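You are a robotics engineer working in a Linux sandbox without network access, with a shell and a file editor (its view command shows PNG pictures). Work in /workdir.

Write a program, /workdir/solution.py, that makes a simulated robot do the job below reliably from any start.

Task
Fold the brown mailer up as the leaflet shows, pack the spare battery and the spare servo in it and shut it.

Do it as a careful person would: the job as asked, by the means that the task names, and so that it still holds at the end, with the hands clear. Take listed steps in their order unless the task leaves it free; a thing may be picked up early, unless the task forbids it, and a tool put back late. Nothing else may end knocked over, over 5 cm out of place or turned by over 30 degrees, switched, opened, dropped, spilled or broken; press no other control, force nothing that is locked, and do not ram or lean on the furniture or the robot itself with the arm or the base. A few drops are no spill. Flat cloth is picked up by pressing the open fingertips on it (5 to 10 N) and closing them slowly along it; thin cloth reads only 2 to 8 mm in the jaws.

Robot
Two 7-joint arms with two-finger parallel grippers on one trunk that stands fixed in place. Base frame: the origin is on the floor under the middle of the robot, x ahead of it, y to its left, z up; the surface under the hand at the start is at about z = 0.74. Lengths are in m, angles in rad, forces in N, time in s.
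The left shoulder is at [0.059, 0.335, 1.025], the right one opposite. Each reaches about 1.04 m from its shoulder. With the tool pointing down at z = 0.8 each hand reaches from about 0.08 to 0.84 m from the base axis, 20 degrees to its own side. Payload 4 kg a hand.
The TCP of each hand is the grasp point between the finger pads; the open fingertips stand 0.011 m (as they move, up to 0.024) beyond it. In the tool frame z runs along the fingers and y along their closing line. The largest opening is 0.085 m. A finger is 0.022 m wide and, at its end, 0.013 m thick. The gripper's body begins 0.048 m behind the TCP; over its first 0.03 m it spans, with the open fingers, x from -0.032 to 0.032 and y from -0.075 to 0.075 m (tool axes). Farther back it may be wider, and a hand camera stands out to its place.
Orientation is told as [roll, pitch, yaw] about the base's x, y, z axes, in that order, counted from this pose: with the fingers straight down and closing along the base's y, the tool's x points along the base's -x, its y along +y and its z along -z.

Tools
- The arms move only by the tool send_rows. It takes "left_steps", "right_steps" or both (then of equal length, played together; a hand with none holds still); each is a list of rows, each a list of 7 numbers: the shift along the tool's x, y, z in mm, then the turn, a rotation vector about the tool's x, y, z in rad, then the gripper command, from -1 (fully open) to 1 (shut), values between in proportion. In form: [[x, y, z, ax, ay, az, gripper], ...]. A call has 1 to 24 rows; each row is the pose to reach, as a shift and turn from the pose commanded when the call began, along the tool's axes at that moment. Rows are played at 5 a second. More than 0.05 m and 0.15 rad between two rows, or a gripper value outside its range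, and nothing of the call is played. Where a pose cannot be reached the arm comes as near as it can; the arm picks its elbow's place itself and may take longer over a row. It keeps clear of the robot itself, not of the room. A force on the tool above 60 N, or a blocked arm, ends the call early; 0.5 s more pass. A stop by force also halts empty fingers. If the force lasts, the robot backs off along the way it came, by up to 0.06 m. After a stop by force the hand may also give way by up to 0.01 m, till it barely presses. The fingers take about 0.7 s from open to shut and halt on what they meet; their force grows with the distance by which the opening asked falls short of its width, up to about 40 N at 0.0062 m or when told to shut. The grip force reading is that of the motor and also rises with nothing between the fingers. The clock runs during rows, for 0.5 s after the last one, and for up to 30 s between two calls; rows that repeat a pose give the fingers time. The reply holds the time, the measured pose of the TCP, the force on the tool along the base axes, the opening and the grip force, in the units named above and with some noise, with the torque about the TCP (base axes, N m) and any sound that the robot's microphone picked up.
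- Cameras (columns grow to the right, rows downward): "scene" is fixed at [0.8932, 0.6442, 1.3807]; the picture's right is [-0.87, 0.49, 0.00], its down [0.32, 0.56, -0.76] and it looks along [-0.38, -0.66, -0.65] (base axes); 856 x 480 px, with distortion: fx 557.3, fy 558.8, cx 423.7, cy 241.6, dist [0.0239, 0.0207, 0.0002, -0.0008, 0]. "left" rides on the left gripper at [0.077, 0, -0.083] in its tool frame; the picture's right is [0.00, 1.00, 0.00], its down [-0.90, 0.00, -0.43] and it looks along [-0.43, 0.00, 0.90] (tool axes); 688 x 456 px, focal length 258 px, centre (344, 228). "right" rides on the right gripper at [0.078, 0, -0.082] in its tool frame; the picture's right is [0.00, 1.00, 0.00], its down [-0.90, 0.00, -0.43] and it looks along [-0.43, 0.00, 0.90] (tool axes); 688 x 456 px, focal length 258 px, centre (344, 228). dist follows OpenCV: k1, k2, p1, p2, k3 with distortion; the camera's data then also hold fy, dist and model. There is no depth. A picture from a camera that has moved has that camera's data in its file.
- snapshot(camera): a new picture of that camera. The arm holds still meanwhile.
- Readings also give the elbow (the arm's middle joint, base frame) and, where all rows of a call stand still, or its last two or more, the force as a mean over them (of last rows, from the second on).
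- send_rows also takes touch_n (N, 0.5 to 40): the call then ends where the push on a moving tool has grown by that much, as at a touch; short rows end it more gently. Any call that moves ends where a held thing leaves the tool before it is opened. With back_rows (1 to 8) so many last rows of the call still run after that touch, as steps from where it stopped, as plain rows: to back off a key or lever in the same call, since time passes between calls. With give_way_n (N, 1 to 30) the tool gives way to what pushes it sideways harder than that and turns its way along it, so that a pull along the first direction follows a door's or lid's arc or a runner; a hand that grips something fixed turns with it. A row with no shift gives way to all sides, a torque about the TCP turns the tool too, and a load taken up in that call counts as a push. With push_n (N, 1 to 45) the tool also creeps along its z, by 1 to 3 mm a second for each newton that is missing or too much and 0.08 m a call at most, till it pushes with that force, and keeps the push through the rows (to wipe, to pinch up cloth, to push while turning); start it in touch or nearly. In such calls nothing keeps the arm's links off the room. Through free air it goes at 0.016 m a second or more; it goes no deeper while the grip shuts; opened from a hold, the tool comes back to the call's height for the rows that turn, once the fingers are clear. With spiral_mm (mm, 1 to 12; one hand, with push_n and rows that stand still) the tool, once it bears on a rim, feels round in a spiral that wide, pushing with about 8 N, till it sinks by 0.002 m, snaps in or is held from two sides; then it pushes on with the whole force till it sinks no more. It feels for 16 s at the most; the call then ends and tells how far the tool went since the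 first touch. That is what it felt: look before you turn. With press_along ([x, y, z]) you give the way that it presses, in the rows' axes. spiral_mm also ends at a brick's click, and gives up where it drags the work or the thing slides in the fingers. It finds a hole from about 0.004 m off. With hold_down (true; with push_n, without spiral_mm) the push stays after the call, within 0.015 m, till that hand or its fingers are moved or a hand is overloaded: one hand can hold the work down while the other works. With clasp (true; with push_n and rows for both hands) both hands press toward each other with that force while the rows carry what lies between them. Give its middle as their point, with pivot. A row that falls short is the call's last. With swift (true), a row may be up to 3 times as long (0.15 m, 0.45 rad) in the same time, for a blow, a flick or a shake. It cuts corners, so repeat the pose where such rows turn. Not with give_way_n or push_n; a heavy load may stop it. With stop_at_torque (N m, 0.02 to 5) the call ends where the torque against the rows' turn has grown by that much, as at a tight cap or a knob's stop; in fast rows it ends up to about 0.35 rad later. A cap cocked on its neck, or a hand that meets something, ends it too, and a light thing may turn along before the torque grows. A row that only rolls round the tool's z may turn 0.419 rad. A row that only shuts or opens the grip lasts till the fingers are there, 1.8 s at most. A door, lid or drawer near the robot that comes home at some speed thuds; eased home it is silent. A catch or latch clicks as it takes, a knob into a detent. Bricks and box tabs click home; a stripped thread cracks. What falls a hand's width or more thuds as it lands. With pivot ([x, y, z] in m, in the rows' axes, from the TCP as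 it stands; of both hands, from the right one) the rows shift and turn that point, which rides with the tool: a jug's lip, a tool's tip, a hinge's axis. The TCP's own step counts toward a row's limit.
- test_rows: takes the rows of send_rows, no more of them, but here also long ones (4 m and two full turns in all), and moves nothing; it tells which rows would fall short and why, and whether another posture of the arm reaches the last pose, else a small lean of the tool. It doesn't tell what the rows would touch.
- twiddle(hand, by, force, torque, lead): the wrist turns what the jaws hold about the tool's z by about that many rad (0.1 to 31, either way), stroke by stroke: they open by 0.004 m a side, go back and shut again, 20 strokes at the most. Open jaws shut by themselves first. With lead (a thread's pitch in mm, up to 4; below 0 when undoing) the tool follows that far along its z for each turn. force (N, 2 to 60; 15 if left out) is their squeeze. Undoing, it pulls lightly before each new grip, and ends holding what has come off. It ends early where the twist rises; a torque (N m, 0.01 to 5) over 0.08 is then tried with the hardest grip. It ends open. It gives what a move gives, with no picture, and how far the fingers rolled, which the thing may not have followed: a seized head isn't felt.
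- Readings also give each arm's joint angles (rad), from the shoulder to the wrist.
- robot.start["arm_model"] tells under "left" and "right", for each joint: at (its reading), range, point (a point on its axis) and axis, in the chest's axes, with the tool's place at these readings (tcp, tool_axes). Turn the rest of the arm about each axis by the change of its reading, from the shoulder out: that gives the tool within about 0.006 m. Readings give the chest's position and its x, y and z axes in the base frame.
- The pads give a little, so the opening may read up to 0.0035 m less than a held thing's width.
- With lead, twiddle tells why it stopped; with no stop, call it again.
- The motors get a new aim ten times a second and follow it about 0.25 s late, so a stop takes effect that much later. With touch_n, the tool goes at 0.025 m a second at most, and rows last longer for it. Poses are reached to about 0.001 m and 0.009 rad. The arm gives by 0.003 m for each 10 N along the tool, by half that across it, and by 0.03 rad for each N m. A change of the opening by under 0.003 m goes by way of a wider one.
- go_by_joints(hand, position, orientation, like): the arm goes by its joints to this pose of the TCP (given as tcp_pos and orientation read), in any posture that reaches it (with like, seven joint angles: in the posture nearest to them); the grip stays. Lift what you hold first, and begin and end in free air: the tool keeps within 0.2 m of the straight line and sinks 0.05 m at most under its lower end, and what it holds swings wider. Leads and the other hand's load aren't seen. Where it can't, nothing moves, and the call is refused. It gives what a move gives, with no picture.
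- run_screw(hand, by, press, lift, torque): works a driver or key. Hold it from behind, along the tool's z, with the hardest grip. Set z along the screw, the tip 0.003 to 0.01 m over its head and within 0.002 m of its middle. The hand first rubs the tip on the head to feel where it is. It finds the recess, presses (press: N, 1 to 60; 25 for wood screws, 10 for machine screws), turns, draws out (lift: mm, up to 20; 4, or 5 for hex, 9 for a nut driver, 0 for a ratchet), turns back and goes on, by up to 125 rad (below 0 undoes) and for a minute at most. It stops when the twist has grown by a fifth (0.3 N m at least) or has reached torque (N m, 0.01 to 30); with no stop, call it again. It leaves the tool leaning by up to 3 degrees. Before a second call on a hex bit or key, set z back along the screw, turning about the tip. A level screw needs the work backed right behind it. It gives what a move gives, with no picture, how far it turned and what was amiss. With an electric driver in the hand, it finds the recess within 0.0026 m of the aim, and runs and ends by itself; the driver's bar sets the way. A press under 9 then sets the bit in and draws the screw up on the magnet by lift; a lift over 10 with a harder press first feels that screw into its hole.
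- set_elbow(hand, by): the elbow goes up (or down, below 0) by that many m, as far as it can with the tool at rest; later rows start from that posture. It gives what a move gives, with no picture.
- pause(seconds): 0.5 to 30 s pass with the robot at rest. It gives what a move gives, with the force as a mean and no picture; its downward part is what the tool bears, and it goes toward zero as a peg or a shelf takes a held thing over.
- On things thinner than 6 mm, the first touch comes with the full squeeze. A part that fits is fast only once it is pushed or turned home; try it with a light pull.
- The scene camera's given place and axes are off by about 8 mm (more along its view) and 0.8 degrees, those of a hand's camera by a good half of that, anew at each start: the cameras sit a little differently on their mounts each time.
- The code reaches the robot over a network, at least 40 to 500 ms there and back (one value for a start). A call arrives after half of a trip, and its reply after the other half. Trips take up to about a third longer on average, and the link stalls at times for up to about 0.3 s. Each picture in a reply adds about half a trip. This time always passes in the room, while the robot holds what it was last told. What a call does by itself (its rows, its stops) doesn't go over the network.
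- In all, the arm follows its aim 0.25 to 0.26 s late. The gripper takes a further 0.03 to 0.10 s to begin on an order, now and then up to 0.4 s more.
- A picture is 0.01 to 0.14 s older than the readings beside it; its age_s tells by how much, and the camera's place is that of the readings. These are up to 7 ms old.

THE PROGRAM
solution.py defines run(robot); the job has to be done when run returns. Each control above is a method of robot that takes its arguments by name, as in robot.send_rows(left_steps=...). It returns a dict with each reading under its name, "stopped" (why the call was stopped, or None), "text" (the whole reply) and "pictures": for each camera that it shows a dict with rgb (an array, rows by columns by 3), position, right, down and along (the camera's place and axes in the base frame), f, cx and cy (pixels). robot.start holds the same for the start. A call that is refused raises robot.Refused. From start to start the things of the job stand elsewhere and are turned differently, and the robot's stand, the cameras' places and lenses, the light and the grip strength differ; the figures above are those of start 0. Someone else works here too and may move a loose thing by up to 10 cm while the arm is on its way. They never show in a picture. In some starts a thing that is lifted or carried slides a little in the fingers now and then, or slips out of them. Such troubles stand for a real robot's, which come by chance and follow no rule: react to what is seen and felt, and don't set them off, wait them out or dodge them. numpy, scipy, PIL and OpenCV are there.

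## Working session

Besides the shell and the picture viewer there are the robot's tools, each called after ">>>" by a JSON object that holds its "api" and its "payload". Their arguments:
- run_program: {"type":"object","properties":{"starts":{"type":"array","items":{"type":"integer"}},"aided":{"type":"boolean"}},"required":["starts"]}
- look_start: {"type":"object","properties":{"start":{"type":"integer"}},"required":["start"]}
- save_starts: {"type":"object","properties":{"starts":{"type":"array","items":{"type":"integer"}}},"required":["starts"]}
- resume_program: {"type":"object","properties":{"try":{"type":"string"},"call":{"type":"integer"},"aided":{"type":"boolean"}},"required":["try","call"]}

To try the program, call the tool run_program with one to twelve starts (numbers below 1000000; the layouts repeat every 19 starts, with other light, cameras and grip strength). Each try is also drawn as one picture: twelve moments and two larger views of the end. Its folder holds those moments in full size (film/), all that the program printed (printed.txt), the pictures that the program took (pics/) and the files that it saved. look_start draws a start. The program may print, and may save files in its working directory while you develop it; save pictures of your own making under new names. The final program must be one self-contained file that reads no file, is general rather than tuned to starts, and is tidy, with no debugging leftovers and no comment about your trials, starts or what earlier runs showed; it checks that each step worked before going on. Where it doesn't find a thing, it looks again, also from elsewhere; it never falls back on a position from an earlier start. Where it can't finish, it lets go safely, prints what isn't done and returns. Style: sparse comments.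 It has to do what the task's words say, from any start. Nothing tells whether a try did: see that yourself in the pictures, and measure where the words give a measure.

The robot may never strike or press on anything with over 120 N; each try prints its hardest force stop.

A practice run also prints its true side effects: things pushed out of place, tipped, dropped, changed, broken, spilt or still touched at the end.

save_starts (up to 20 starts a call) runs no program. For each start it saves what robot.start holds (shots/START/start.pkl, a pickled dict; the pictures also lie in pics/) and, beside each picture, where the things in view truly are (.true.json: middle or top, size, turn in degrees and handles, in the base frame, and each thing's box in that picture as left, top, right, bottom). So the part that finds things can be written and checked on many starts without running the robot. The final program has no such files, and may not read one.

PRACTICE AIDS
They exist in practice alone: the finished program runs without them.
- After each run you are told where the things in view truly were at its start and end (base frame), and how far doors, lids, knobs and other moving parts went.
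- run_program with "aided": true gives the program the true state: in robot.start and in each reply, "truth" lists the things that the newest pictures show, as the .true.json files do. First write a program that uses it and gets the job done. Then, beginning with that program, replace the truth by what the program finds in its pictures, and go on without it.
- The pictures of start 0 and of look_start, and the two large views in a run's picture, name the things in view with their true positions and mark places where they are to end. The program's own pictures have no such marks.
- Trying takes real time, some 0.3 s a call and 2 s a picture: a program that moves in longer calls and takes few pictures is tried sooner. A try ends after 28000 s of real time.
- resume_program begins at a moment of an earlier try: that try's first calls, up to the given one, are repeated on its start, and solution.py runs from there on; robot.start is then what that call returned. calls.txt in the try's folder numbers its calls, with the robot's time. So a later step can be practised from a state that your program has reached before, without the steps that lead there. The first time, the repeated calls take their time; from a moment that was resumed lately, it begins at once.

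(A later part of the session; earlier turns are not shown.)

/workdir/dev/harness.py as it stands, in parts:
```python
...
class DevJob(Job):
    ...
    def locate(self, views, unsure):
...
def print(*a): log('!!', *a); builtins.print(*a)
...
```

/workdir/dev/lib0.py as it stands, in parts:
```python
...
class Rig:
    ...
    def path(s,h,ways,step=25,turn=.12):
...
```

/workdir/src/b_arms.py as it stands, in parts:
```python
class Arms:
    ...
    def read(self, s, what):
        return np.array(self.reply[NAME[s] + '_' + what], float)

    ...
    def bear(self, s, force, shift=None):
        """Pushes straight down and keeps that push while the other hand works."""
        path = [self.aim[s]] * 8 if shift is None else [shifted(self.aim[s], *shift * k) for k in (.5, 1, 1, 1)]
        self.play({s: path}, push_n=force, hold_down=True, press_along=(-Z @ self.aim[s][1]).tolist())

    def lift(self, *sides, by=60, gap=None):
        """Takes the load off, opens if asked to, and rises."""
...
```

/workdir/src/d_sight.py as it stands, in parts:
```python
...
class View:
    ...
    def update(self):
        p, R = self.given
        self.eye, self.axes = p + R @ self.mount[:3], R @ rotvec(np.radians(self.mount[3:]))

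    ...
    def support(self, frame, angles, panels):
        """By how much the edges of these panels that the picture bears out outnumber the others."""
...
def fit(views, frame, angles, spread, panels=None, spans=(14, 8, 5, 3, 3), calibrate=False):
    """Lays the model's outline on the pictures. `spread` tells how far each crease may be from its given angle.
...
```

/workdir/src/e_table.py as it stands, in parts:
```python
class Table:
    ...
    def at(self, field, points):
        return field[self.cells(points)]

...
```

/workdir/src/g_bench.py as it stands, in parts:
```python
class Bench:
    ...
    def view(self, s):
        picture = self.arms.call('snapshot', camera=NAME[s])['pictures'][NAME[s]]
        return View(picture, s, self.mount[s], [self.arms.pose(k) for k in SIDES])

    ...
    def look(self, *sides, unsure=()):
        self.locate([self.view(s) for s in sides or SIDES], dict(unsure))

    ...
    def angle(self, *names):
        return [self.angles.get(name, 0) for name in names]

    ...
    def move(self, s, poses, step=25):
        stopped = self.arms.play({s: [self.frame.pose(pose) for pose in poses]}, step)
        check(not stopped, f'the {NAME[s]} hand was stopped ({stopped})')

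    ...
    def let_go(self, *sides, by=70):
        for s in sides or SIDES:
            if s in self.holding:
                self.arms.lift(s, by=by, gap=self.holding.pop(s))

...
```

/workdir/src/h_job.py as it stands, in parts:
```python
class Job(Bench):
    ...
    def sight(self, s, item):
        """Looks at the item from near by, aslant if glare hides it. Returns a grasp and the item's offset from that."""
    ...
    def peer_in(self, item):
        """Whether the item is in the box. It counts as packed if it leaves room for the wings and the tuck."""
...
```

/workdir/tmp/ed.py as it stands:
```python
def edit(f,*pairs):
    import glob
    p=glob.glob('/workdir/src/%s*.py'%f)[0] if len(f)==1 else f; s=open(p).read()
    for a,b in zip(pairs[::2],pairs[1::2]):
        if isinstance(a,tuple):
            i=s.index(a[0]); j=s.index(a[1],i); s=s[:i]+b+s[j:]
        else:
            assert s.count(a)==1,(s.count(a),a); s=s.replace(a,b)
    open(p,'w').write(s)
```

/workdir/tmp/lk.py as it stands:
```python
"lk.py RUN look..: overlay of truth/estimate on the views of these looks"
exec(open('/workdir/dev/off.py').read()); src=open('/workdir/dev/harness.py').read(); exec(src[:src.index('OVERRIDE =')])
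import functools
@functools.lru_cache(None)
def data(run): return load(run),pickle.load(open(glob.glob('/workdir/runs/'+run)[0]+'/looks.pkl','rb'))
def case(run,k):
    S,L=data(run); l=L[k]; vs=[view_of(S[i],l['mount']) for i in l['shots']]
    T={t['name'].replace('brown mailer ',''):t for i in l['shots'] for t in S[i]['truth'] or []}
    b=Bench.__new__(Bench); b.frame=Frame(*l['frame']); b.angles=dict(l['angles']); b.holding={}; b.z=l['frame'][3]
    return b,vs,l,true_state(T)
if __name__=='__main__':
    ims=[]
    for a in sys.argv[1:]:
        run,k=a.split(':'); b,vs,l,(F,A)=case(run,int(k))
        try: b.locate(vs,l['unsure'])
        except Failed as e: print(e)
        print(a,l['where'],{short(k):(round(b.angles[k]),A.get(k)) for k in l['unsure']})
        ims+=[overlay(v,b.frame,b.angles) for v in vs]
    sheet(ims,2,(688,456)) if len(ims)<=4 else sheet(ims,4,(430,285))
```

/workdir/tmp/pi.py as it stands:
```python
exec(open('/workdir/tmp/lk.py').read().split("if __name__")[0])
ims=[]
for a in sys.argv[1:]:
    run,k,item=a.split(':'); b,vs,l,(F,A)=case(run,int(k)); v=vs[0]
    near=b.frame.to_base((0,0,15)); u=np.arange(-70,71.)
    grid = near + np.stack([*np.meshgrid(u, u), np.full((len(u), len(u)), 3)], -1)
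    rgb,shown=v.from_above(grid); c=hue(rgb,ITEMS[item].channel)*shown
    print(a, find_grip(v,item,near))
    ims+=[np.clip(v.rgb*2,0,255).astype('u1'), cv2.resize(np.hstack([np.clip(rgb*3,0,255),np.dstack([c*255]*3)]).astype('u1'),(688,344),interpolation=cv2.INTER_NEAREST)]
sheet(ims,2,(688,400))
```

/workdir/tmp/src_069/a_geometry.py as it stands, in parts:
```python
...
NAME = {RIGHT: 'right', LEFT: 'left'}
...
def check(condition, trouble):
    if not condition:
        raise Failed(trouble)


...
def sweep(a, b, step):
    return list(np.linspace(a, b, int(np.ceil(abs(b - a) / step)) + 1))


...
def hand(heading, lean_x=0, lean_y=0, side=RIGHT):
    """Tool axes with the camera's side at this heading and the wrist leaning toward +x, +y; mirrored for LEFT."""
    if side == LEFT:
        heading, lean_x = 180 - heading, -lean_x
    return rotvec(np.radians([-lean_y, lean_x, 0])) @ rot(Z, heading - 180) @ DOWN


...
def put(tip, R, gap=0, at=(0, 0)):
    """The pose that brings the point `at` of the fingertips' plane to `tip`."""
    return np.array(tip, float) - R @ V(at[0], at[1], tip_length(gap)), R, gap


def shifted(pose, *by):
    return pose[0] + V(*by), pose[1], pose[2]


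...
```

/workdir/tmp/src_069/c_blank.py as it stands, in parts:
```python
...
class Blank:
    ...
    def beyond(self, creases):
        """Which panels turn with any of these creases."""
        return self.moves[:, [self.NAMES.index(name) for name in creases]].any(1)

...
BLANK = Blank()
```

```bash
cd /workdir
head -30 runs/075_start193/log.txt | cut -c1-200; echo; grep -A32 '== 8' runs/075_start195/log.txt | cut -c1-220
```

```text
== 0 finding the things[] call 0 t=0
     set_elbow right views_from:983 [  72.   41.   43.   75.  -27.   74. -119.] [  59.   37.   18.   75.  -11.   70. -131.] 
  look0 n=18 survey:1011  (369 219 -114) err -0.3 0.3 0.0 | 
  items battery [471.  16. 748.] m[144.5 175.6] yaw 11 tilt 0 err 4 servo [285. -54. 749.] m[284.  34.] yaw -20 tilt 0 err 4
  z 740.1 places [array([335.,  20.]), array([465.,  20.]), array([465.,  20.])] mount {1: array([-2.5, -3.9,  1.8,  0.2, -0.1,  0. ]), -1: array([ 1.9, -0.3,  5. ,  0.2,  0.2,  0.1])}
== 1 raising the front wall[] call 16 t=39
  look1 n=22 overview:1031  (369 219 -114) err -0.3 0.2 0.0 | 
  items battery [471.  16. 748.] m[144.4 175.7] yaw 11 tilt 0 err 8 servo [285. -54. 749.] m[283.9  34.3] yaw -20 tilt 0 err 4
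  pick servo right (array([-0.1,  0.6,  3.1]), -134.0, 0)
  picked gap 35.2
  look2 n=37 overview:1031  (369 219 -114) err -0.4 0.1 0.0 | 
  items battery [471.  16. 748.] m[144.4 175.8] yaw 11 tilt 0 err 8 servo [ 562. -184.  749.] m[290.1 340.3] yaw -18 tilt 0 err 2
  pick battery right (array([0. , 1. , 4.1]), -103.0, 0)
!! raising the front wall: the battery was not gripped
  look3 n=50 overview:1031  (369 219 -114) err -0.3 0.1 0.0 | 
  look4 n=53 overview:1031  (369 219 -114) err -0.3 0.3 0.0 | 
  items battery [389.  30. 748.] m[164.9  95. ] yaw 7 tilt 0 err 4 servo [ 562. -184.  749.] m[290.  340.1] yaw -18 tilt 0 err 2
  pick battery right (array([1. , 0. , 4.1]), -107.0, 0)
  picked gap 30.1
  look5 n=68 overview:1031  (369 219 -114) err -0.1 0.3 -0.0 | 
  items battery [621. -82. 748.] m[172.6 352.6] yaw 51 tilt 0 err 23 servo [ 562. -184.  749.] m[289.8 340.1] yaw -18 tilt 0 err 2
  pick battery right (array([-1. ,  1. ,  4.1]), -63.0, 0)
  picked gap 30.1
  look6 n=83 overview:1031  (369 219 -114) err -0.2 0.3 0.0 | 
  items battery [621. -80. 748.] m[171.  351.8] yaw 51 tilt 0 err 22 servo [ 562. -184.  749.] m[290.  340.1] yaw -18 tilt 0 err 2
  pick battery right (array([0. , 0. , 4.1]), -63.0, 0)
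  picked gap 30.1
  look7 n=98 overview:1031  (369 219 -114) err -0.2 0.3 0.0 | 
  items battery [620. -79. 748.] m[170.5 350.4] yaw 51 tilt 0 err 21 servo [ 562. -184.  749.] m[290. 340.] yaw -18 tilt 0 err 2
  pick battery right (array([0. , 0. , 4.1]), -63.0, 0)

== 8 rolling the left side[-1] call 210 t=542
  look35 n=216 hold_front:1123  (460 21 -90) err -0.1 0.6 -0.6 | FR=90 BA=59 rFE=96 rBE=90 lFE=97 lBE=94
  look36 n=218 roll_side:1386  (460 21 -90) err -0.1 0.6 -0.6 | FR=90 BA=59 rFE=96 rBE=90 ?lFE=97 ?lBE=94[98]
  look37 n=222 raise_side:1403  (460 22 -90) err -0.5 -0.3 -0.1 | FR=90 BA=59 rFE=96 rBE=90 lFE=97
     n=224 pry:1284 r[-1. -2. 23.] g3 l[-0. 11.  8.] g0  
  look38 n=228 raise_side:1405  (461 20 -90) err 0.4 0.1 -0.2 | FR=90 BA=59 rFE=96 rBE=90 lFE=97 ?lI=23
  look39 n=235 raise_side:1417  (461 21 -90) err 0.6 -0.4 -0.1 | FR=90 BA=60 rFE=96 rBE=90 lFE=97 lBE=94 ?lO=50[80] ?lI=52[10]
  look40 n=240 hold_back:1436  (459 18 -90) err 1.0 -0.5 -0.3 | BA=60 TU=6 rFE=96 rBE=90 lBE=94 lO=50[80] lI=52[10]
     n=242 hold_back:1440 r[ 2. -1.  5.] g3  
  look41 n=244 hold_back:1442  (461 17 -90) err 2.2 -0.4 0.5 | FR=86[77] ?BA=90 rFE=96 rBE=90 lI=52[10]
     n=247 lock:1455 r[ 1. -0.  6.] g3 l[-2.  2.  4.] g5  
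     n=248 lock:1455 r[ 1. -1.  6.] g3 l[-1.  2.  5.] g6  
     n=249 lock:1455 r[-0. -1.  6.] g3 l[-1.  3.  4.] g6  
     n=250 lock:1455 r[ 0. -1.  6.] g3 l[-1.  1.  6.] g7  
     n=251 lock:1455 r[-0. -0.  6.] g3 l[-0.  2.  6.] g7  
  look42 n=254 lock:1458  (462 19 -92) err 2.5 -0.7 0.6 | BA=90 rFE=96 rBE=88 lFE=93 lBE=92 ?lO=26[92] lT=1[85] lI=71[94]
!! rolling the left side: the tab of the left side did not click home
  look43 n=267 overview:1031  (459 18 -91) err 0.3 6.8 0.4 | TU=6 rFE=96 rBE=89 lFE=90 lBE=80[97] ?lO=26[93] lT=1[90] ?lI=71[99]
  look44 n=271 hold_front:1125  (459 18 -91) err 0.7 0.3 0.3 | FR=86 BA=77 TU=6 rFE=96 rBE=89 lFE=90 lI=71[98]
  look45 n=276 hold_front:1134  (452 19 -91) err 0.6 -0.1 0.3 | FR=90 BA=76 rFE=96 rBE=89 lFE=90 lT=1[90] lI=71[95]
  look46 n=281 hold_back:1436  (450 18 -91) err 1.3 -0.3 0.4 | FR=86 BA=75 TU=6 rFE=96 rBE=89 lT=1[90] lI=71[95]
     n=283 hold_back:1440 r[1. 0. 7.] g3  
  look47 n=285 hold_back:1442  (454 18 -90) err 2.1 0.1 0.1 | FR=86 ?BA=88[85] TU=6 rFE=96 rBE=90 lT=1[90] lI=71[96]
     n=287 lock:1452 r[-0.  0.  5.] g3 l[-2. -2.  5.] g4  
     n=288 lock:1455 r[0. 0. 5.] g3 l[-2. -1. 14.] g4  
     n=289 lock:1455 r[-0.  0.  4.] g3 l[-5. -0. 24.] g4  
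     n=290 lock:1455 r[-1.  1.  4.] g3 l[-7.  1. 32.] g4  
     n=291 lock:1455 r[1. 1. 3.] g3 l[-9.  4. 42.] g4  
     n=292 lock:1455 r[1. 1. 2.] g3 l[-11.   4.  52.] g4  
  look48 n=295 lock:1458  (454 17 -90) err 2.3 -0.4 0.5 | FR=86 BA=93 LI=-3 rFE=96 rBE=90 lFE=92 lBE=62[97]
     aim off left lift:367 [ -0.2  -0.5 -12. ] [-0.2  0.1  0.1]
!! rolling the left side: the tab of the left side did not click home
  look49 n=306 overview:1031  (448 14 -86) err -0.1 0.2 -0.3 | TU=4 rFE=96 rBE=90 lFE=86 lBE=75[97] lT=1[90] ?lI=70[82]
```

```bash
cd /workdir; python3 tmp/lk.py 075_start195:39 075_start193:6; grep -A45 '== 8' runs/075_start195/log.txt | tail -13 | cut -c1-200
```

```text
075_start195:39 raise_side:1417 {'lO': (80, 50.3), 'lI': (10, 52.3)}
075_start193:6 overview:1031 {}
  look50 n=310 hold_front:1125  (448 14 -86) err -1.1 0.0 -0.2 | FR=84 BA=77 TU=4 rFE=96 rBE=90 lFE=86 lI=70[82]
  look51 n=317 hold_front:1134  (461 21 -90) err -0.6 0.6 0.1 | FR=90 BA=74 rFE=96 rBE=90 lFE=86 lT=1[90] lI=70[82]
  look52 n=319 roll_side:1386  (461 21 -90) err -0.7 -0.0 0.0 | FR=90 BA=74 rFE=96 rBE=90 ?lFE=86[80] lT=1[90] lI=70[82]
  look53 n=322 hold_front:1123  (461 21 -90) err -0.8 0.1 0.1 | FR=90 BA=74 rFE=96 rBE=90 lFE=86 lT=1[90] lI=70[82]
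  look54 n=328 fold_ear:1378  (461 21 -90) err -1.3 0.6 0.0 | FR=90 ?BA=72 rFE=96 rBE=90 ?lFE=98[106] lO=14 lT=-2[90] lI=63[82]
  look55 n=331 hold_front:1123  (462 21 -90) err -1.2 0.3 0.1 | FR=90 BA=72 rFE=96 rBE=90 lFE=98 lT=-1[90] lI=63[82]
  look56 n=337 fold_ear:1378  (462 21 -90) err 0.4 0.1 0.1 | FR=90 ?BA=62 rFE=96 rBE=90 lFE=98 ?lBE=94[100] lO=13 lT=-2[90] lI=71[82]
  look57 n=345 raise_side:1417  (462 22 -90) err 0.6 0.0 0.1 | FR=90 BA=62 rFE=96 rBE=90 lFE=98 lBE=94 ?lO=24 ?lI=83
!! rolling the left side: the left side did not stay up
     aim off right rise:1100 [3.6 2.4 0.2] [-0.1  0.2 -0.4]
  look58 n=352 overview:1031  (462 22 -90) err 0.2 -0.2 -0.0 | TU=4 rFE=96 rBE=90 lFE=98 lBE=94 ?lO=24 ?lI=83
     go_by_joints left <module>:74 [166. -29. 129.  82.  23.  79. -37.] [-11.  12. -25.  94.   5.  76. -14.] 
  look59 n=358 hold_front:1125  (462 22 -90) err -0.6 -0.1 0.2 | FR=86 BA=62 rFE=96 rBE=90 lFE=98 lBE=94 lI=83
```

View /workdir/tmp/a.png

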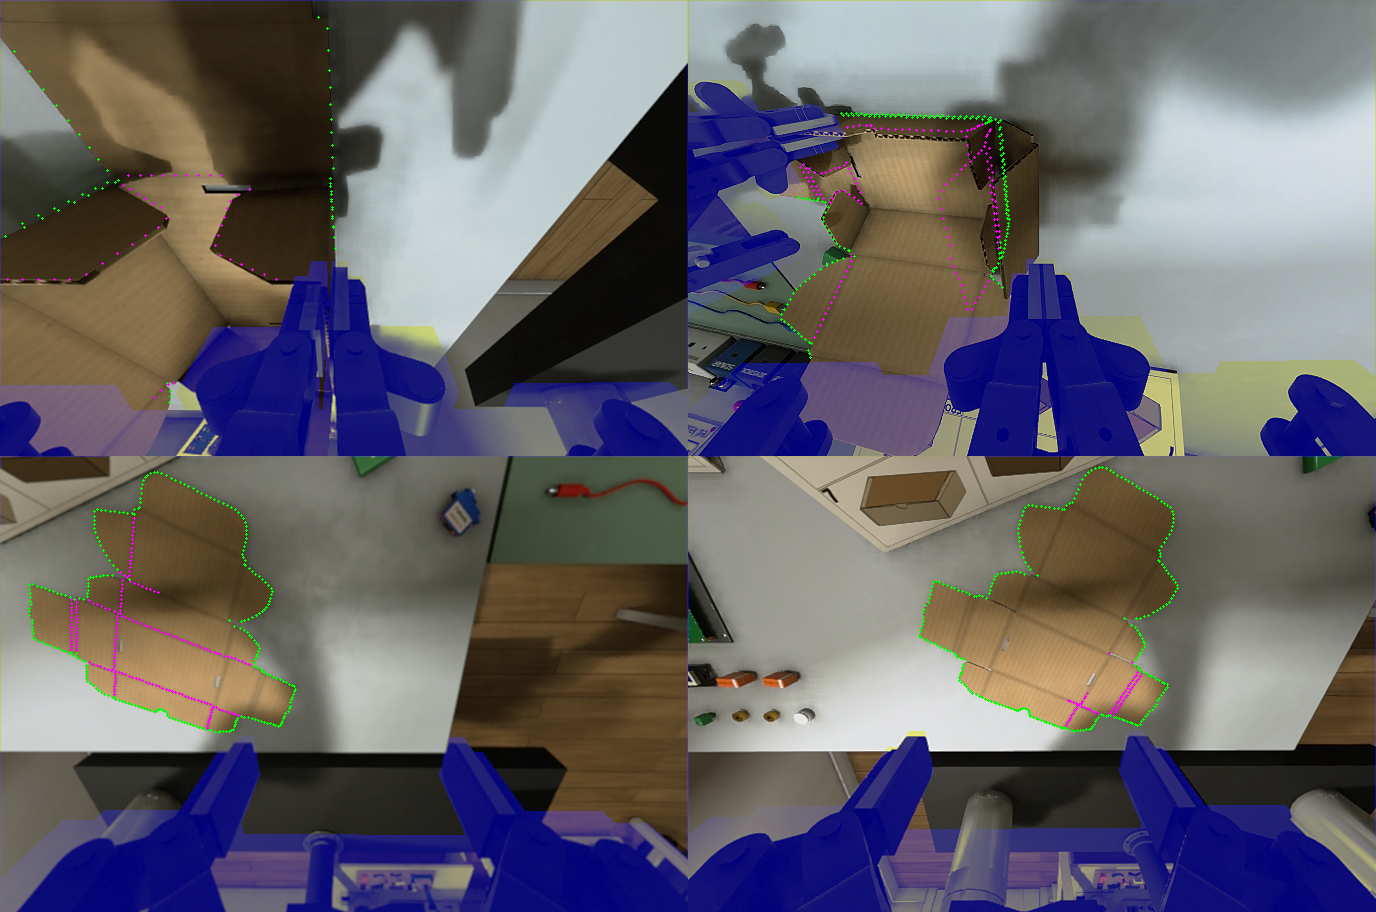

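```bash
cd /workdir; cat tmp/st.py; grep -hE 'raise_side.*\?[lr]O' runs/06[179]_*/log.txt runs/07[35]_*/log.txt | grep -oE '\?[lr]O=.*' | sed 's/ [lr][FB]E=[^ ]*//g' | awk '{print $1,$2,$3}' | sort | uniq -c | sort -k1nr | awk '{printf "%s:%s %s %s | ", $1,$2,$3,$4}'
```

```text
"st.py glob: per-place vision errors from the logs"
import re,glob,sys,collections,numpy as np
fr=collections.defaultdict(list); an=collections.defaultdict(list)
for g in sys.argv[1:]:
  for f in sorted(glob.glob('/workdir/runs/'+g+'/log.txt')):
    run=f.split('/')[-2]; stage=''
    for l in open(f):
        if l.startswith('=='): stage=l.split()[1]
        m=re.match(r'\s+look(\d+) n=\d+ (\w+):(\d+).*err (\S+) (\S+) (\S+)',l)
        if not m: continue
        e=np.hypot(float(m[4]),float(m[5]))+2.1*abs(float(m[6])); fr[m[2]].append((round(e,1),run+':'+m[1]))
        for a in re.finditer(r'\?(\w+)=(-?\d+)(?:\[(-?\d+)\])?',l):
            an[m[2],re.sub('^[lr]','',a[1])].append((int(a[3])-int(a[2]) if a[3] else 0,int(a[2]),run+':'+m[1]))
for k,v in fr.items(): v.sort(); print(k,len(v),'med',v[len(v)//2][0],'worst',[x for x in v[-4:] if x[0]>4])
for k,v in an.items(): v.sort(key=lambda x:abs(x[0])); print(k,len(v),'true %d..%d'%(min(x[1] for x in v),max(x[1] for x in v)),[x for x in v[-5:] if abs(x[0])>4])
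7:?lO=50 ?lI=52  | 5:?lO=50 ?lI=51[56]  | 5:?lO=50 ?lI=52[56]  | 4:?lO=24 ?lI=83  | 3:?lO=50 ?lI=53  | 3:?lO=50 ?lI=53[58]  | 2:?lO=49 ?lI=52  | 2:?lO=50 ?lI=52[58]  | 2:?lO=50 ?lI=53[56]  | 2:?lO=50 ?lI=54  | 2:?lO=50 lT=3 ?lI=51 | 2:?lO=50 lT=3 ?lI=52 | 1:?lO=49 ?lI=51[56]  | 1:?lO=49 ?lI=52[56]  | 1:?lO=49 ?lI=52[58]  | 1:?lO=49 ?lI=53[56]  | 1:?lO=49 ?lI=54  | 1:?lO=50 ?lI=50  | 1:?lO=50 ?lI=51[54]  | 1:?lO=50 ?lI=52[60]  | 1:?lO=50 lT=2 ?lI=52[56] | 1:?lO=50 lT=3 ?lI=49 | 1:?lO=50 lT=3 ?lI=50[56] | 1:?lO=50 lT=3 ?lI=53 | 1:?lO=50 lT=4 ?lI=50 | 1:?lO=50[80] ?lI=52[10]  | 
```

```bash
cd /workdir; grep -hE 'raise_side.*\?rO' runs/06[179]_*/log.txt runs/07[35]_*/log.txt | grep -oE '\?r[OI]=[^ ]*' | paste - - | sort | uniq -c | sort -k1nr | awk '{printf "%s:%s %s | ", $1,$2,$3}'; echo; python3 tmp/st.py '06[79]_*' '07[35]_*' | cut -c1-260
```

```text
survey 40 med 1.1 worst []
overview 383 med 1.1 worst [(np.float64(7.6), '075_start195:43'), (np.float64(319.3), '069_start76:6'), (np.float64(319.3), '069_start76:7'), (np.float64(319.3), '069_start76:8')]
herd 68 med 0.8 worst []
hold_flat 111 med 1.1 worst []
raise_front 111 med 1.1 worst []
bend_tuck 111 med 1.4 worst []
raise_back 37 med 1.2 worst []
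hold_front 357 med 1.2 worst []
fold_ear 150 med 1.1 worst []
roll_side 77 med 1.2 worst []
raise_side 223 med 1.1 worst []
iron 73 med 1.2 worst [(np.float64(4.1), '069_start78:35')]
hold_back 78 med 1.9 worst [(np.float64(4.5), '075_start200:39'), (np.float64(5.0), '075_start196:36')]
lock 76 med 1.8 worst [(np.float64(4.6), '075_start190:39'), (np.float64(4.7), '075_start196:37')]
pack 72 med 2.1 worst [(np.float64(4.3), '067_start62:58'), (np.float64(4.9), '067_start62:55')]
peer_in 78 med 1.4 worst [(np.float64(5.5), '067_start73:52'), (np.float64(5.5), '067_start75:72'), (np.float64(9.6), '067_start70:52'), (np.float64(12.1), '067_start69:54')]
hold_rim 294 med 1.6 worst [(np.float64(4.8), '075_start191:55'), (np.float64(5.3), '073_start88:57'), (np.float64(5.4), '067_start62:63'), (np.float64(6.5), '073_start88:56')]
fold_wing 72 med 1.4 worst []
inspect 95 med 1.4 worst []
slide 116 med 0.9 worst [(np.float64(319.3), '069_start76:5')]
('raise_front', 'FR') 74 true 19..87 []
('bend_tuck', 'TU') 74 true 15..52 [(5, 17, '075_start196:11')]
('fold_ear', 'BA') 150 true 58..75 []
('fold_ear', 'FE') 75 true 94..100 [(-5, 97, '075_start195:32'), (-5, 95, '075_start197:27'), (-6, 98, '073_start104:26'), (-7, 97, '069_start82:21'), (8, 98, '075_start195:54')]
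('fold_ear', 'BE') 75 true 88..95 [(6, 88, '075_start191:23'), (6, 94, '075_start195:56'), (6, 90, '075_start199:28'), (6, 92, '075_start201:29'), (7, 93, '075_start190:30')]
('roll_side', 'FE') 77 true 86..100 [(-6, 98, '073_start100:37'), (-6, 98, '073_start104:45'), (-6, 86, '075_start195:52'), (-6, 98, '075_start195:61'), (-6, 98, '075_start195:71')]
('roll_side', 'BE') 67 true 88..95 [(6, 94, '075_start194:31'), (6, 92, '075_start197:31'), (6, 92, '075_start200:33'), (6, 92, '075_start201:31'), (7, 93, '075_start190:32')]
('raise_side', 'I') 150 true 22..83 [(7, 51, '073_start104:48'), (7, 53, '075_start201:44'), (8, 52, '075_start191:33'), (9, 55, '075_start200:46'), (-42, 52, '075_start195:39')]
('raise_side', 'O') 41 true 24..50 [(30, 50, '075_start195:39')]
('iron', 'BA') 66 true 60..89 [(-5, 60, '069_start78:35')]
('hold_back', 'BA') 39 true 88..90 []
('lock', 'O') 75 true 26..90 [(-5, 90, '067_start60:40'), (-5, 90, '069_start81:44'), (-6, 90, '075_start196:37'), (66, 26, '075_start195:42')]
('fold_wing', 'W') 72 true 94..99 [(13, 97, '067_start69:57'), (13, 97, '073_start102:55'), (13, 97, '073_start88:55'), (16, 96, '069_start87:55'), (17, 95, '075_start201:55')]
('inspect', 'TU') 36 true 53..57 [(-6, 56, '075_start190:61')]
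('inspect', 'LI') 4 true 91..91 [(-5, 91, '067_start60:64'), (-7, 91, '067_start57:64'), (-7, 91, '069_start83:62'), (-7, 91, '069_start83:66')]
('overview', 'BA') 15 true 75..77 [(-5, 76, '067_start59:16'), (-5, 76, '067_start60:18'), (-5, 76, '069_start79:16'), (-5, 76, '069_start80:16'), (-6, 77, '075_start192:16')]
('overview', 'LI') 3 true 28..30 []
('overview', 'TU') 3 true 70..72 []
('overview', 'O') 6 true 24..90 [(67, 26, '075_start195:43')]
('overview', 'I') 7 true 68..107 [(-10, 107, '069_start78:39'), (12, 70, '075_start195:49'), (28, 71, '075_start195:43'), (-52, 68, '069_start78:43')]
```

```bash
cd /workdir/tmp; python3 - <<'E'
from ed import edit
edit('g', ("        for k, (name, (low, high)) in enumerate(unsure.items()):","        self.frame, self.angles = frame, angles"),
"""        if unsure:
            spread.update(dict.fromkeys(unsure, 3))
            frame, angles, _ = fit(views, frame, find_angles(views, frame, angles, unsure), spread, spans=(6, 4, 3))
""")
edit('d',"def hue(rgb, channel):",'''def find_angles(views, frame, angles, ranges):
    """The angles in these ranges that the pictures bear out best. A side wall is tried along with its inner wall."""
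    names = list(ranges)
    while names:
        n = 2 if names[0][0] == 'outer' else 1
        group, names = names[:n], names[n:]
        panels = BLANK.beyond(group) & ~BLANK.beyond(names)
        trials = [{**angles, **dict(zip(group, values))}
                  for values in itertools.product(*[sweep(*ranges[name], 1 + n) for name in group])]
        angles = max(trials, key=lambda trial: sum(view.support(frame, trial, panels) for view in views))
    return angles


def hue(rgb, channel):''')
E
cat > sj.py <<'E'
exec(open('/workdir/tmp/lk.py').read().split("if __name__")[0])
for d in sorted(sum((glob.glob('/workdir/runs/'+g) for g in sys.argv[1:]),[])):
    run=os.path.basename(d); S,L=data(run); out=[]
    for k,l in enumerate(L):
        o=[n for n in l['unsure'] if n[0]=='outer']
        if not o: continue
        s=o[0][1]; b,vs,l,(F,A)=case(run,k); u=dict(l['unsure']); w=l['where'].split(':')[0]
        if w=='raise_side': u={('outer',s):(10,70),('inner',s):(20,90)}
        if w=='lock': u={('outer',s):(20,96),('inner',s):(50,110)}
        b.holding={1:0} if w!='overview' else {}; t=time.time()
        b.locate(vs,u); out.append('%s%d %s %.0f/%.0f (%s/%s/%s)'%(w[0],k,NAME[s][0],*b.angle(('outer',s),('inner',s)),*['%.0f'%A[n,s] if (n,s) in A else '-' for n in ('outer','top','inner')]))
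    print(run,' | '.join(out),'%.1fs'%(time.time()-t),flush=True)
E
(python3 sj.py '075_start19[0-5]' '069_start78' > o1.txt &  python3 sj.py '075_start19[6-9]' '075_start20*' '073_*' > o2.txt; wait); cat o1.txt o2.txt
```

```text
069_start78 r34 l 48/52 (50/1/52) | l38 l 88/104 (90/70/108) | o39 l 92/97 (90/70/107) | l42 l 47/53 (52/48/68) | o43 l 52/23 (52/48/68) | l49 l 87/104 (90/74/105) | r55 r 49/52 (-/1/49) | l57 r 90/103 (90/77/102) 3.0s
075_start190 r35 l 49/52 (50/1/52) | l39 l 87/107 (90/82/97) | r45 r 49/55 (-/1/53) | l47 r 89/101 (90/82/97) 3.4s
075_start191 r33 l 48/52 (50/1/52) | l37 l 86/103 (90/80/99) | r43 r 49/55 (-/1/51) | l45 r 90/103 (90/80/99) 3.4s
075_start192 r34 l 49/52 (50/1/51) | l38 l 88/104 (90/80/99) | r44 r 49/55 (-/1/52) | l46 r 89/104 (90/82/98) 3.4s
075_start193  3.4s
075_start194 r34 l 48/52 (49/1/54) | l38 l 87/104 (90/82/97) | r44 r 49/52 (-/1/51) | l46 r 89/103 (90/82/97) 5.6s
075_start195 r39 l 49/55 (50/1/52) | l42 l 92/103 (26/1/71) | o43 l 8/47 (26/1/71) | l48 l 87/98 (-/-/-) | o49 l 12/82 (-/1/70) | r57 l 23/84 (24/1/83) | o58 l 24/81 (24/1/83) | r62 l 22/87 (24/1/83) | o63 l 24/81 (24/1/83) | r67 l 25/81 (24/1/83) | o68 l 24/81 (24/1/83) | r72 l 22/87 (24/1/83) 2.7s
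073_start100 r40 l 49/58 (50/1/54) | l44 l 88/104 (90/82/98) | r50 r 50/55 (-/1/52) | l52 r 89/102 (90/85/94) 3.7s
073_start102 r34 l 49/49 (49/1/52) | l38 l 88/102 (90/80/99) | r44 r 49/52 (-/1/51) | l46 r 90/103 (90/84/95) 3.2s
073_start104 r38 l 49/52 (50/3/52) | l42 l 88/104 (90/81/98) | r48 r 49/52 (-/1/51) | l50 r 89/102 (90/85/94) 3.0s
073_start88 r34 l 50/58 (50/3/52) | l38 l 86/105 (90/82/97) | r44 r 49/58 (-/1/54) | l46 r 89/102 (90/81/98) 3.3s
075_start196 r33 l 47/55 (49/1/51) | l37 l 84/107 (90/80/99) | r43 r 49/52 (-/1/51) | l45 r 89/105 (90/81/98) 3.5s
075_start197 r34 l 49/52 (50/1/52) | l38 l 87/105 (90/81/98) | r44 r 49/52 (-/1/50) | l46 r 89/101 (90/92/87) 3.0s
075_start198 r34 l 49/52 (50/1/51) | l38 l 88/103 (90/81/98) | r44 r 49/55 (-/1/52) | l46 r 89/103 (90/83/96) 3.9s
075_start199 r38 l 50/52 (50/1/53) | l42 l 87/106 (90/82/97) | r48 r 49/52 (-/1/52) | l50 r 90/104 (90/84/95) 3.7s
075_start200 r36 l 50/55 (50/4/50) | l40 l 85/106 (89/86/94) | r46 r 49/55 (-/1/55) | l48 r 89/104 (89/87/92) 3.2s
075_start201 r34 l 49/52 (50/1/53) | l38 l 86/105 (90/84/95) | r44 r 49/55 (-/1/53) | l46 r 88/105 (90/83/96) 3.9s
```

```bash
cd /workdir/tmp; python3 - <<'E'
from ed import edit
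edit('h',"        self.look(unsure={outer: (0, 80), inner: (0, 80)})","        self.look(unsure={outer: (10, 70), inner: (20, 90)})",
"        if self.angles[outer] < 80:\n","        if self.angles[outer] < 80 or self.angles['top', s] < 30:\n",
("        self.angles.update({('outer', s): 90, ('top', s): 85","    def settle"),
"""        self.angles.update({outer: 90, top: 85, inner: 94})
        self.look(unsure={outer: (20, 96), inner: (50, 110)})
        if self.angles[outer] > 80:
            seat = put((s * 74, 0, 61), hand(270, 0, -10, s))
            self.move(s, [shifted(seat, 0, 0, z) for z in (25, 12, 3, 0)])
            self.arms.bear(s, 35)
            self.arms.lift(s)
        else:
            self.angles[top] = 52
        self.let_go()
        check('click' in self.arms.heard, f'the tab of the {NAME[s]} side did not click home')
        self.angles.update({outer: 90, top: 90, inner: 90})

""",
"""        keys = [(45, 44, 32, 44), (70""","""        outer, top, inner = ('outer', s), ('top', s), ('inner', s)
        keys = [(45, 44, 32, 44), (70""",
"keys[2 * (self.angles['outer', s] > 80):]","keys[2 * (self.angles[outer] > 80):]",
"""                if self.table.at(room, place) < self.table.at(room, spot) + 12:
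                    continue
                pose, _ = self.sight(s, item)
""","""                pose, _ = self.sight(s, item)
                if self.table.at(room, place) < self.table.at(room, self.items[item]) + 12:
                    continue
""")
E
cd ..; grep -A22 '== 11' runs/075_start199/log.txt | cut -c1-180 | grep -v overview; grep -E -B3 -A4 '^!!' runs/075_start19[45]/log.txt runs/075_start200/log.txt | grep -E 'items|pick|!!' | head -12 | cut -c14-190
```

```text
== 11 packing the servo['servo'] call 337 t=807
  items servo [ 526. -296.  749.] m[314.8  61.3] yaw -57 tilt 0 err 2
  pick servo right (array([-0.6,  0.3,  2.7]), -147.0, 0)
  picked gap 35.2
  look57 n=354 pack:1498  (466 19 -90) err 0.9 -2.4 -0.7 | FR=90 BA=88 TU=5 rFE=89 rBE=89 rO=90 rT=94 rI=85
     set_elbow right peer_in:1514 [  69.   45.   47.   71.  -32.   77. -115.] [  56.   40.   19.   71.  -13.   72. -128.] 
  look58 n=362 peer_in:1516  (466 19 -90) err 0.5 -0.7 -0.0 | FR=90 BA=88 TU=5 rT=94 lFE=89 lBE=89 lO=90 lT=94 lI=85
  look59 n=364 peer_in:1516  (466 19 -90) err -0.3 -1.2 0.2 | FR=90 BA=88 TU=5 rFE=89 rBE=89 rO=90 rT=94 rI=85 lT=94
  peer servo False {'battery': np.float64(26.98697498742846)} [-25.6   7.2  15. ] (array([-26.6,   7. ,  12.3]), np.float64(-0.1524584336719954), 0)
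!! packing the servo: the servo does not lie well in the box
  look61 n=371 peer_in:1516  (466 19 -90) err -0.1 -0.3 0.0 | FR=90 BA=88 TU=5 rT=94 lFE=89 lBE=89 lO=90 lT=94 lI=85
  look62 n=373 peer_in:1516  (466 19 -90) err -0.0 -1.2 0.1 | FR=90 BA=88 TU=5 rFE=89 rBE=89 rO=90 rT=94 rI=85 lT=94
  peer servo False {'battery': np.float64(26.98697498742846)} [-26.    7.2  15. ] (array([-26.9,   7. ,  12.3]), np.float64(-0.08727293603703856), 0)
  items servo [472.  46. 752.] m[-27.5   7.7] yaw -0 tilt 0 err 2
  pick servo left (array([-2. , -0.4, -0.3]), -90.0, 0)
!! packing the servo: a finger came down on the servo
  look65 n=395 peer_in:1516  (466 19 -90) err -0.6 -1.4 0.3 | FR=90 BA=88 TU=5 rFE=89 rBE=89 rO=90 rT=94 rI=85 lT=94
  peer servo True {'battery': np.float64(26.98697498742846), 'servo': np.float64(-19.365020060132093)} [-19.4  24.5  15. ] (array([-26.2,   7.3,  12.3]), np.float64(-0.251176668115
== 12 folding the left wing[-1] call 394 t=938
t194/log.txt-  pick battery right (array([0. , 0. , 3.8]), -66.0, 0)
t194/log.txt:!! packing the battery: the battery was not gripped
t194/log.txt-  items battery [ 724. -144.  748.] m[153.8 272.9] yaw 27 tilt 0 err 6 servo [ 561. -181.  749.] m[198.1 111.7] yaw 78 tilt 0 err 6
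t195/log.txt-  items battery [513. -66. 748.] m[ -95.4 -167.4] yaw -172 tilt 0 err 4 servo [ 374. -110.  749.] m[-223.9  -98.4] yaw 135 tilt 0 err 3
t195/log.txt-  pick servo right (array([-0.6,  1. ,  3. ]), -179.0, 0)
t195/log.txt:!! raising the front wall: the servo was not gripped
t195/log.txt-  items battery [513. -66. 748.] m[ -95.5 -167.4] yaw -172 tilt 0 err 4 servo [ 345. -166.  749.] m[-284.3 -116.6] yaw 147 tilt 0 err 4
t195/log.txt-  pick servo right (array([-0.3,  0.2,  3. ]), -167.0, 0)
t195/log.txt:!! rolling the left side: the tab of the left side did not click home
t195/log.txt:!! rolling the left side: the tab of the left side did not click home
t195/log.txt:!! rolling the left side: the left side did not stay up
t195/log.txt:!! rolling the left side: the left side did not stay up
```

```bash
cd /workdir; sed -i 's/ims+=.*/ims+=[np.clip(v.rgb[...,::-1],0,255).astype("u1"), cv2.resize(np.hstack([np.clip(rgb[...,::-1]*1.3,0,255),np.dstack([c*255]*3)]).astype("u1"),(688,344),interpolation=cv2.INTER_NEAREST)]/; s/(688,400)/(560,290)/' tmp/pi.py; python3 tmp/pi.py 075_start199:58:servo 075_start199:59:servo 075_start199:65:servo
```

```text
075_start199:58:servo None
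075_start199:59:servo None
075_start199:65:servo (<__main__.Frame object at 0x7fc93dcecf30>, 8)
```

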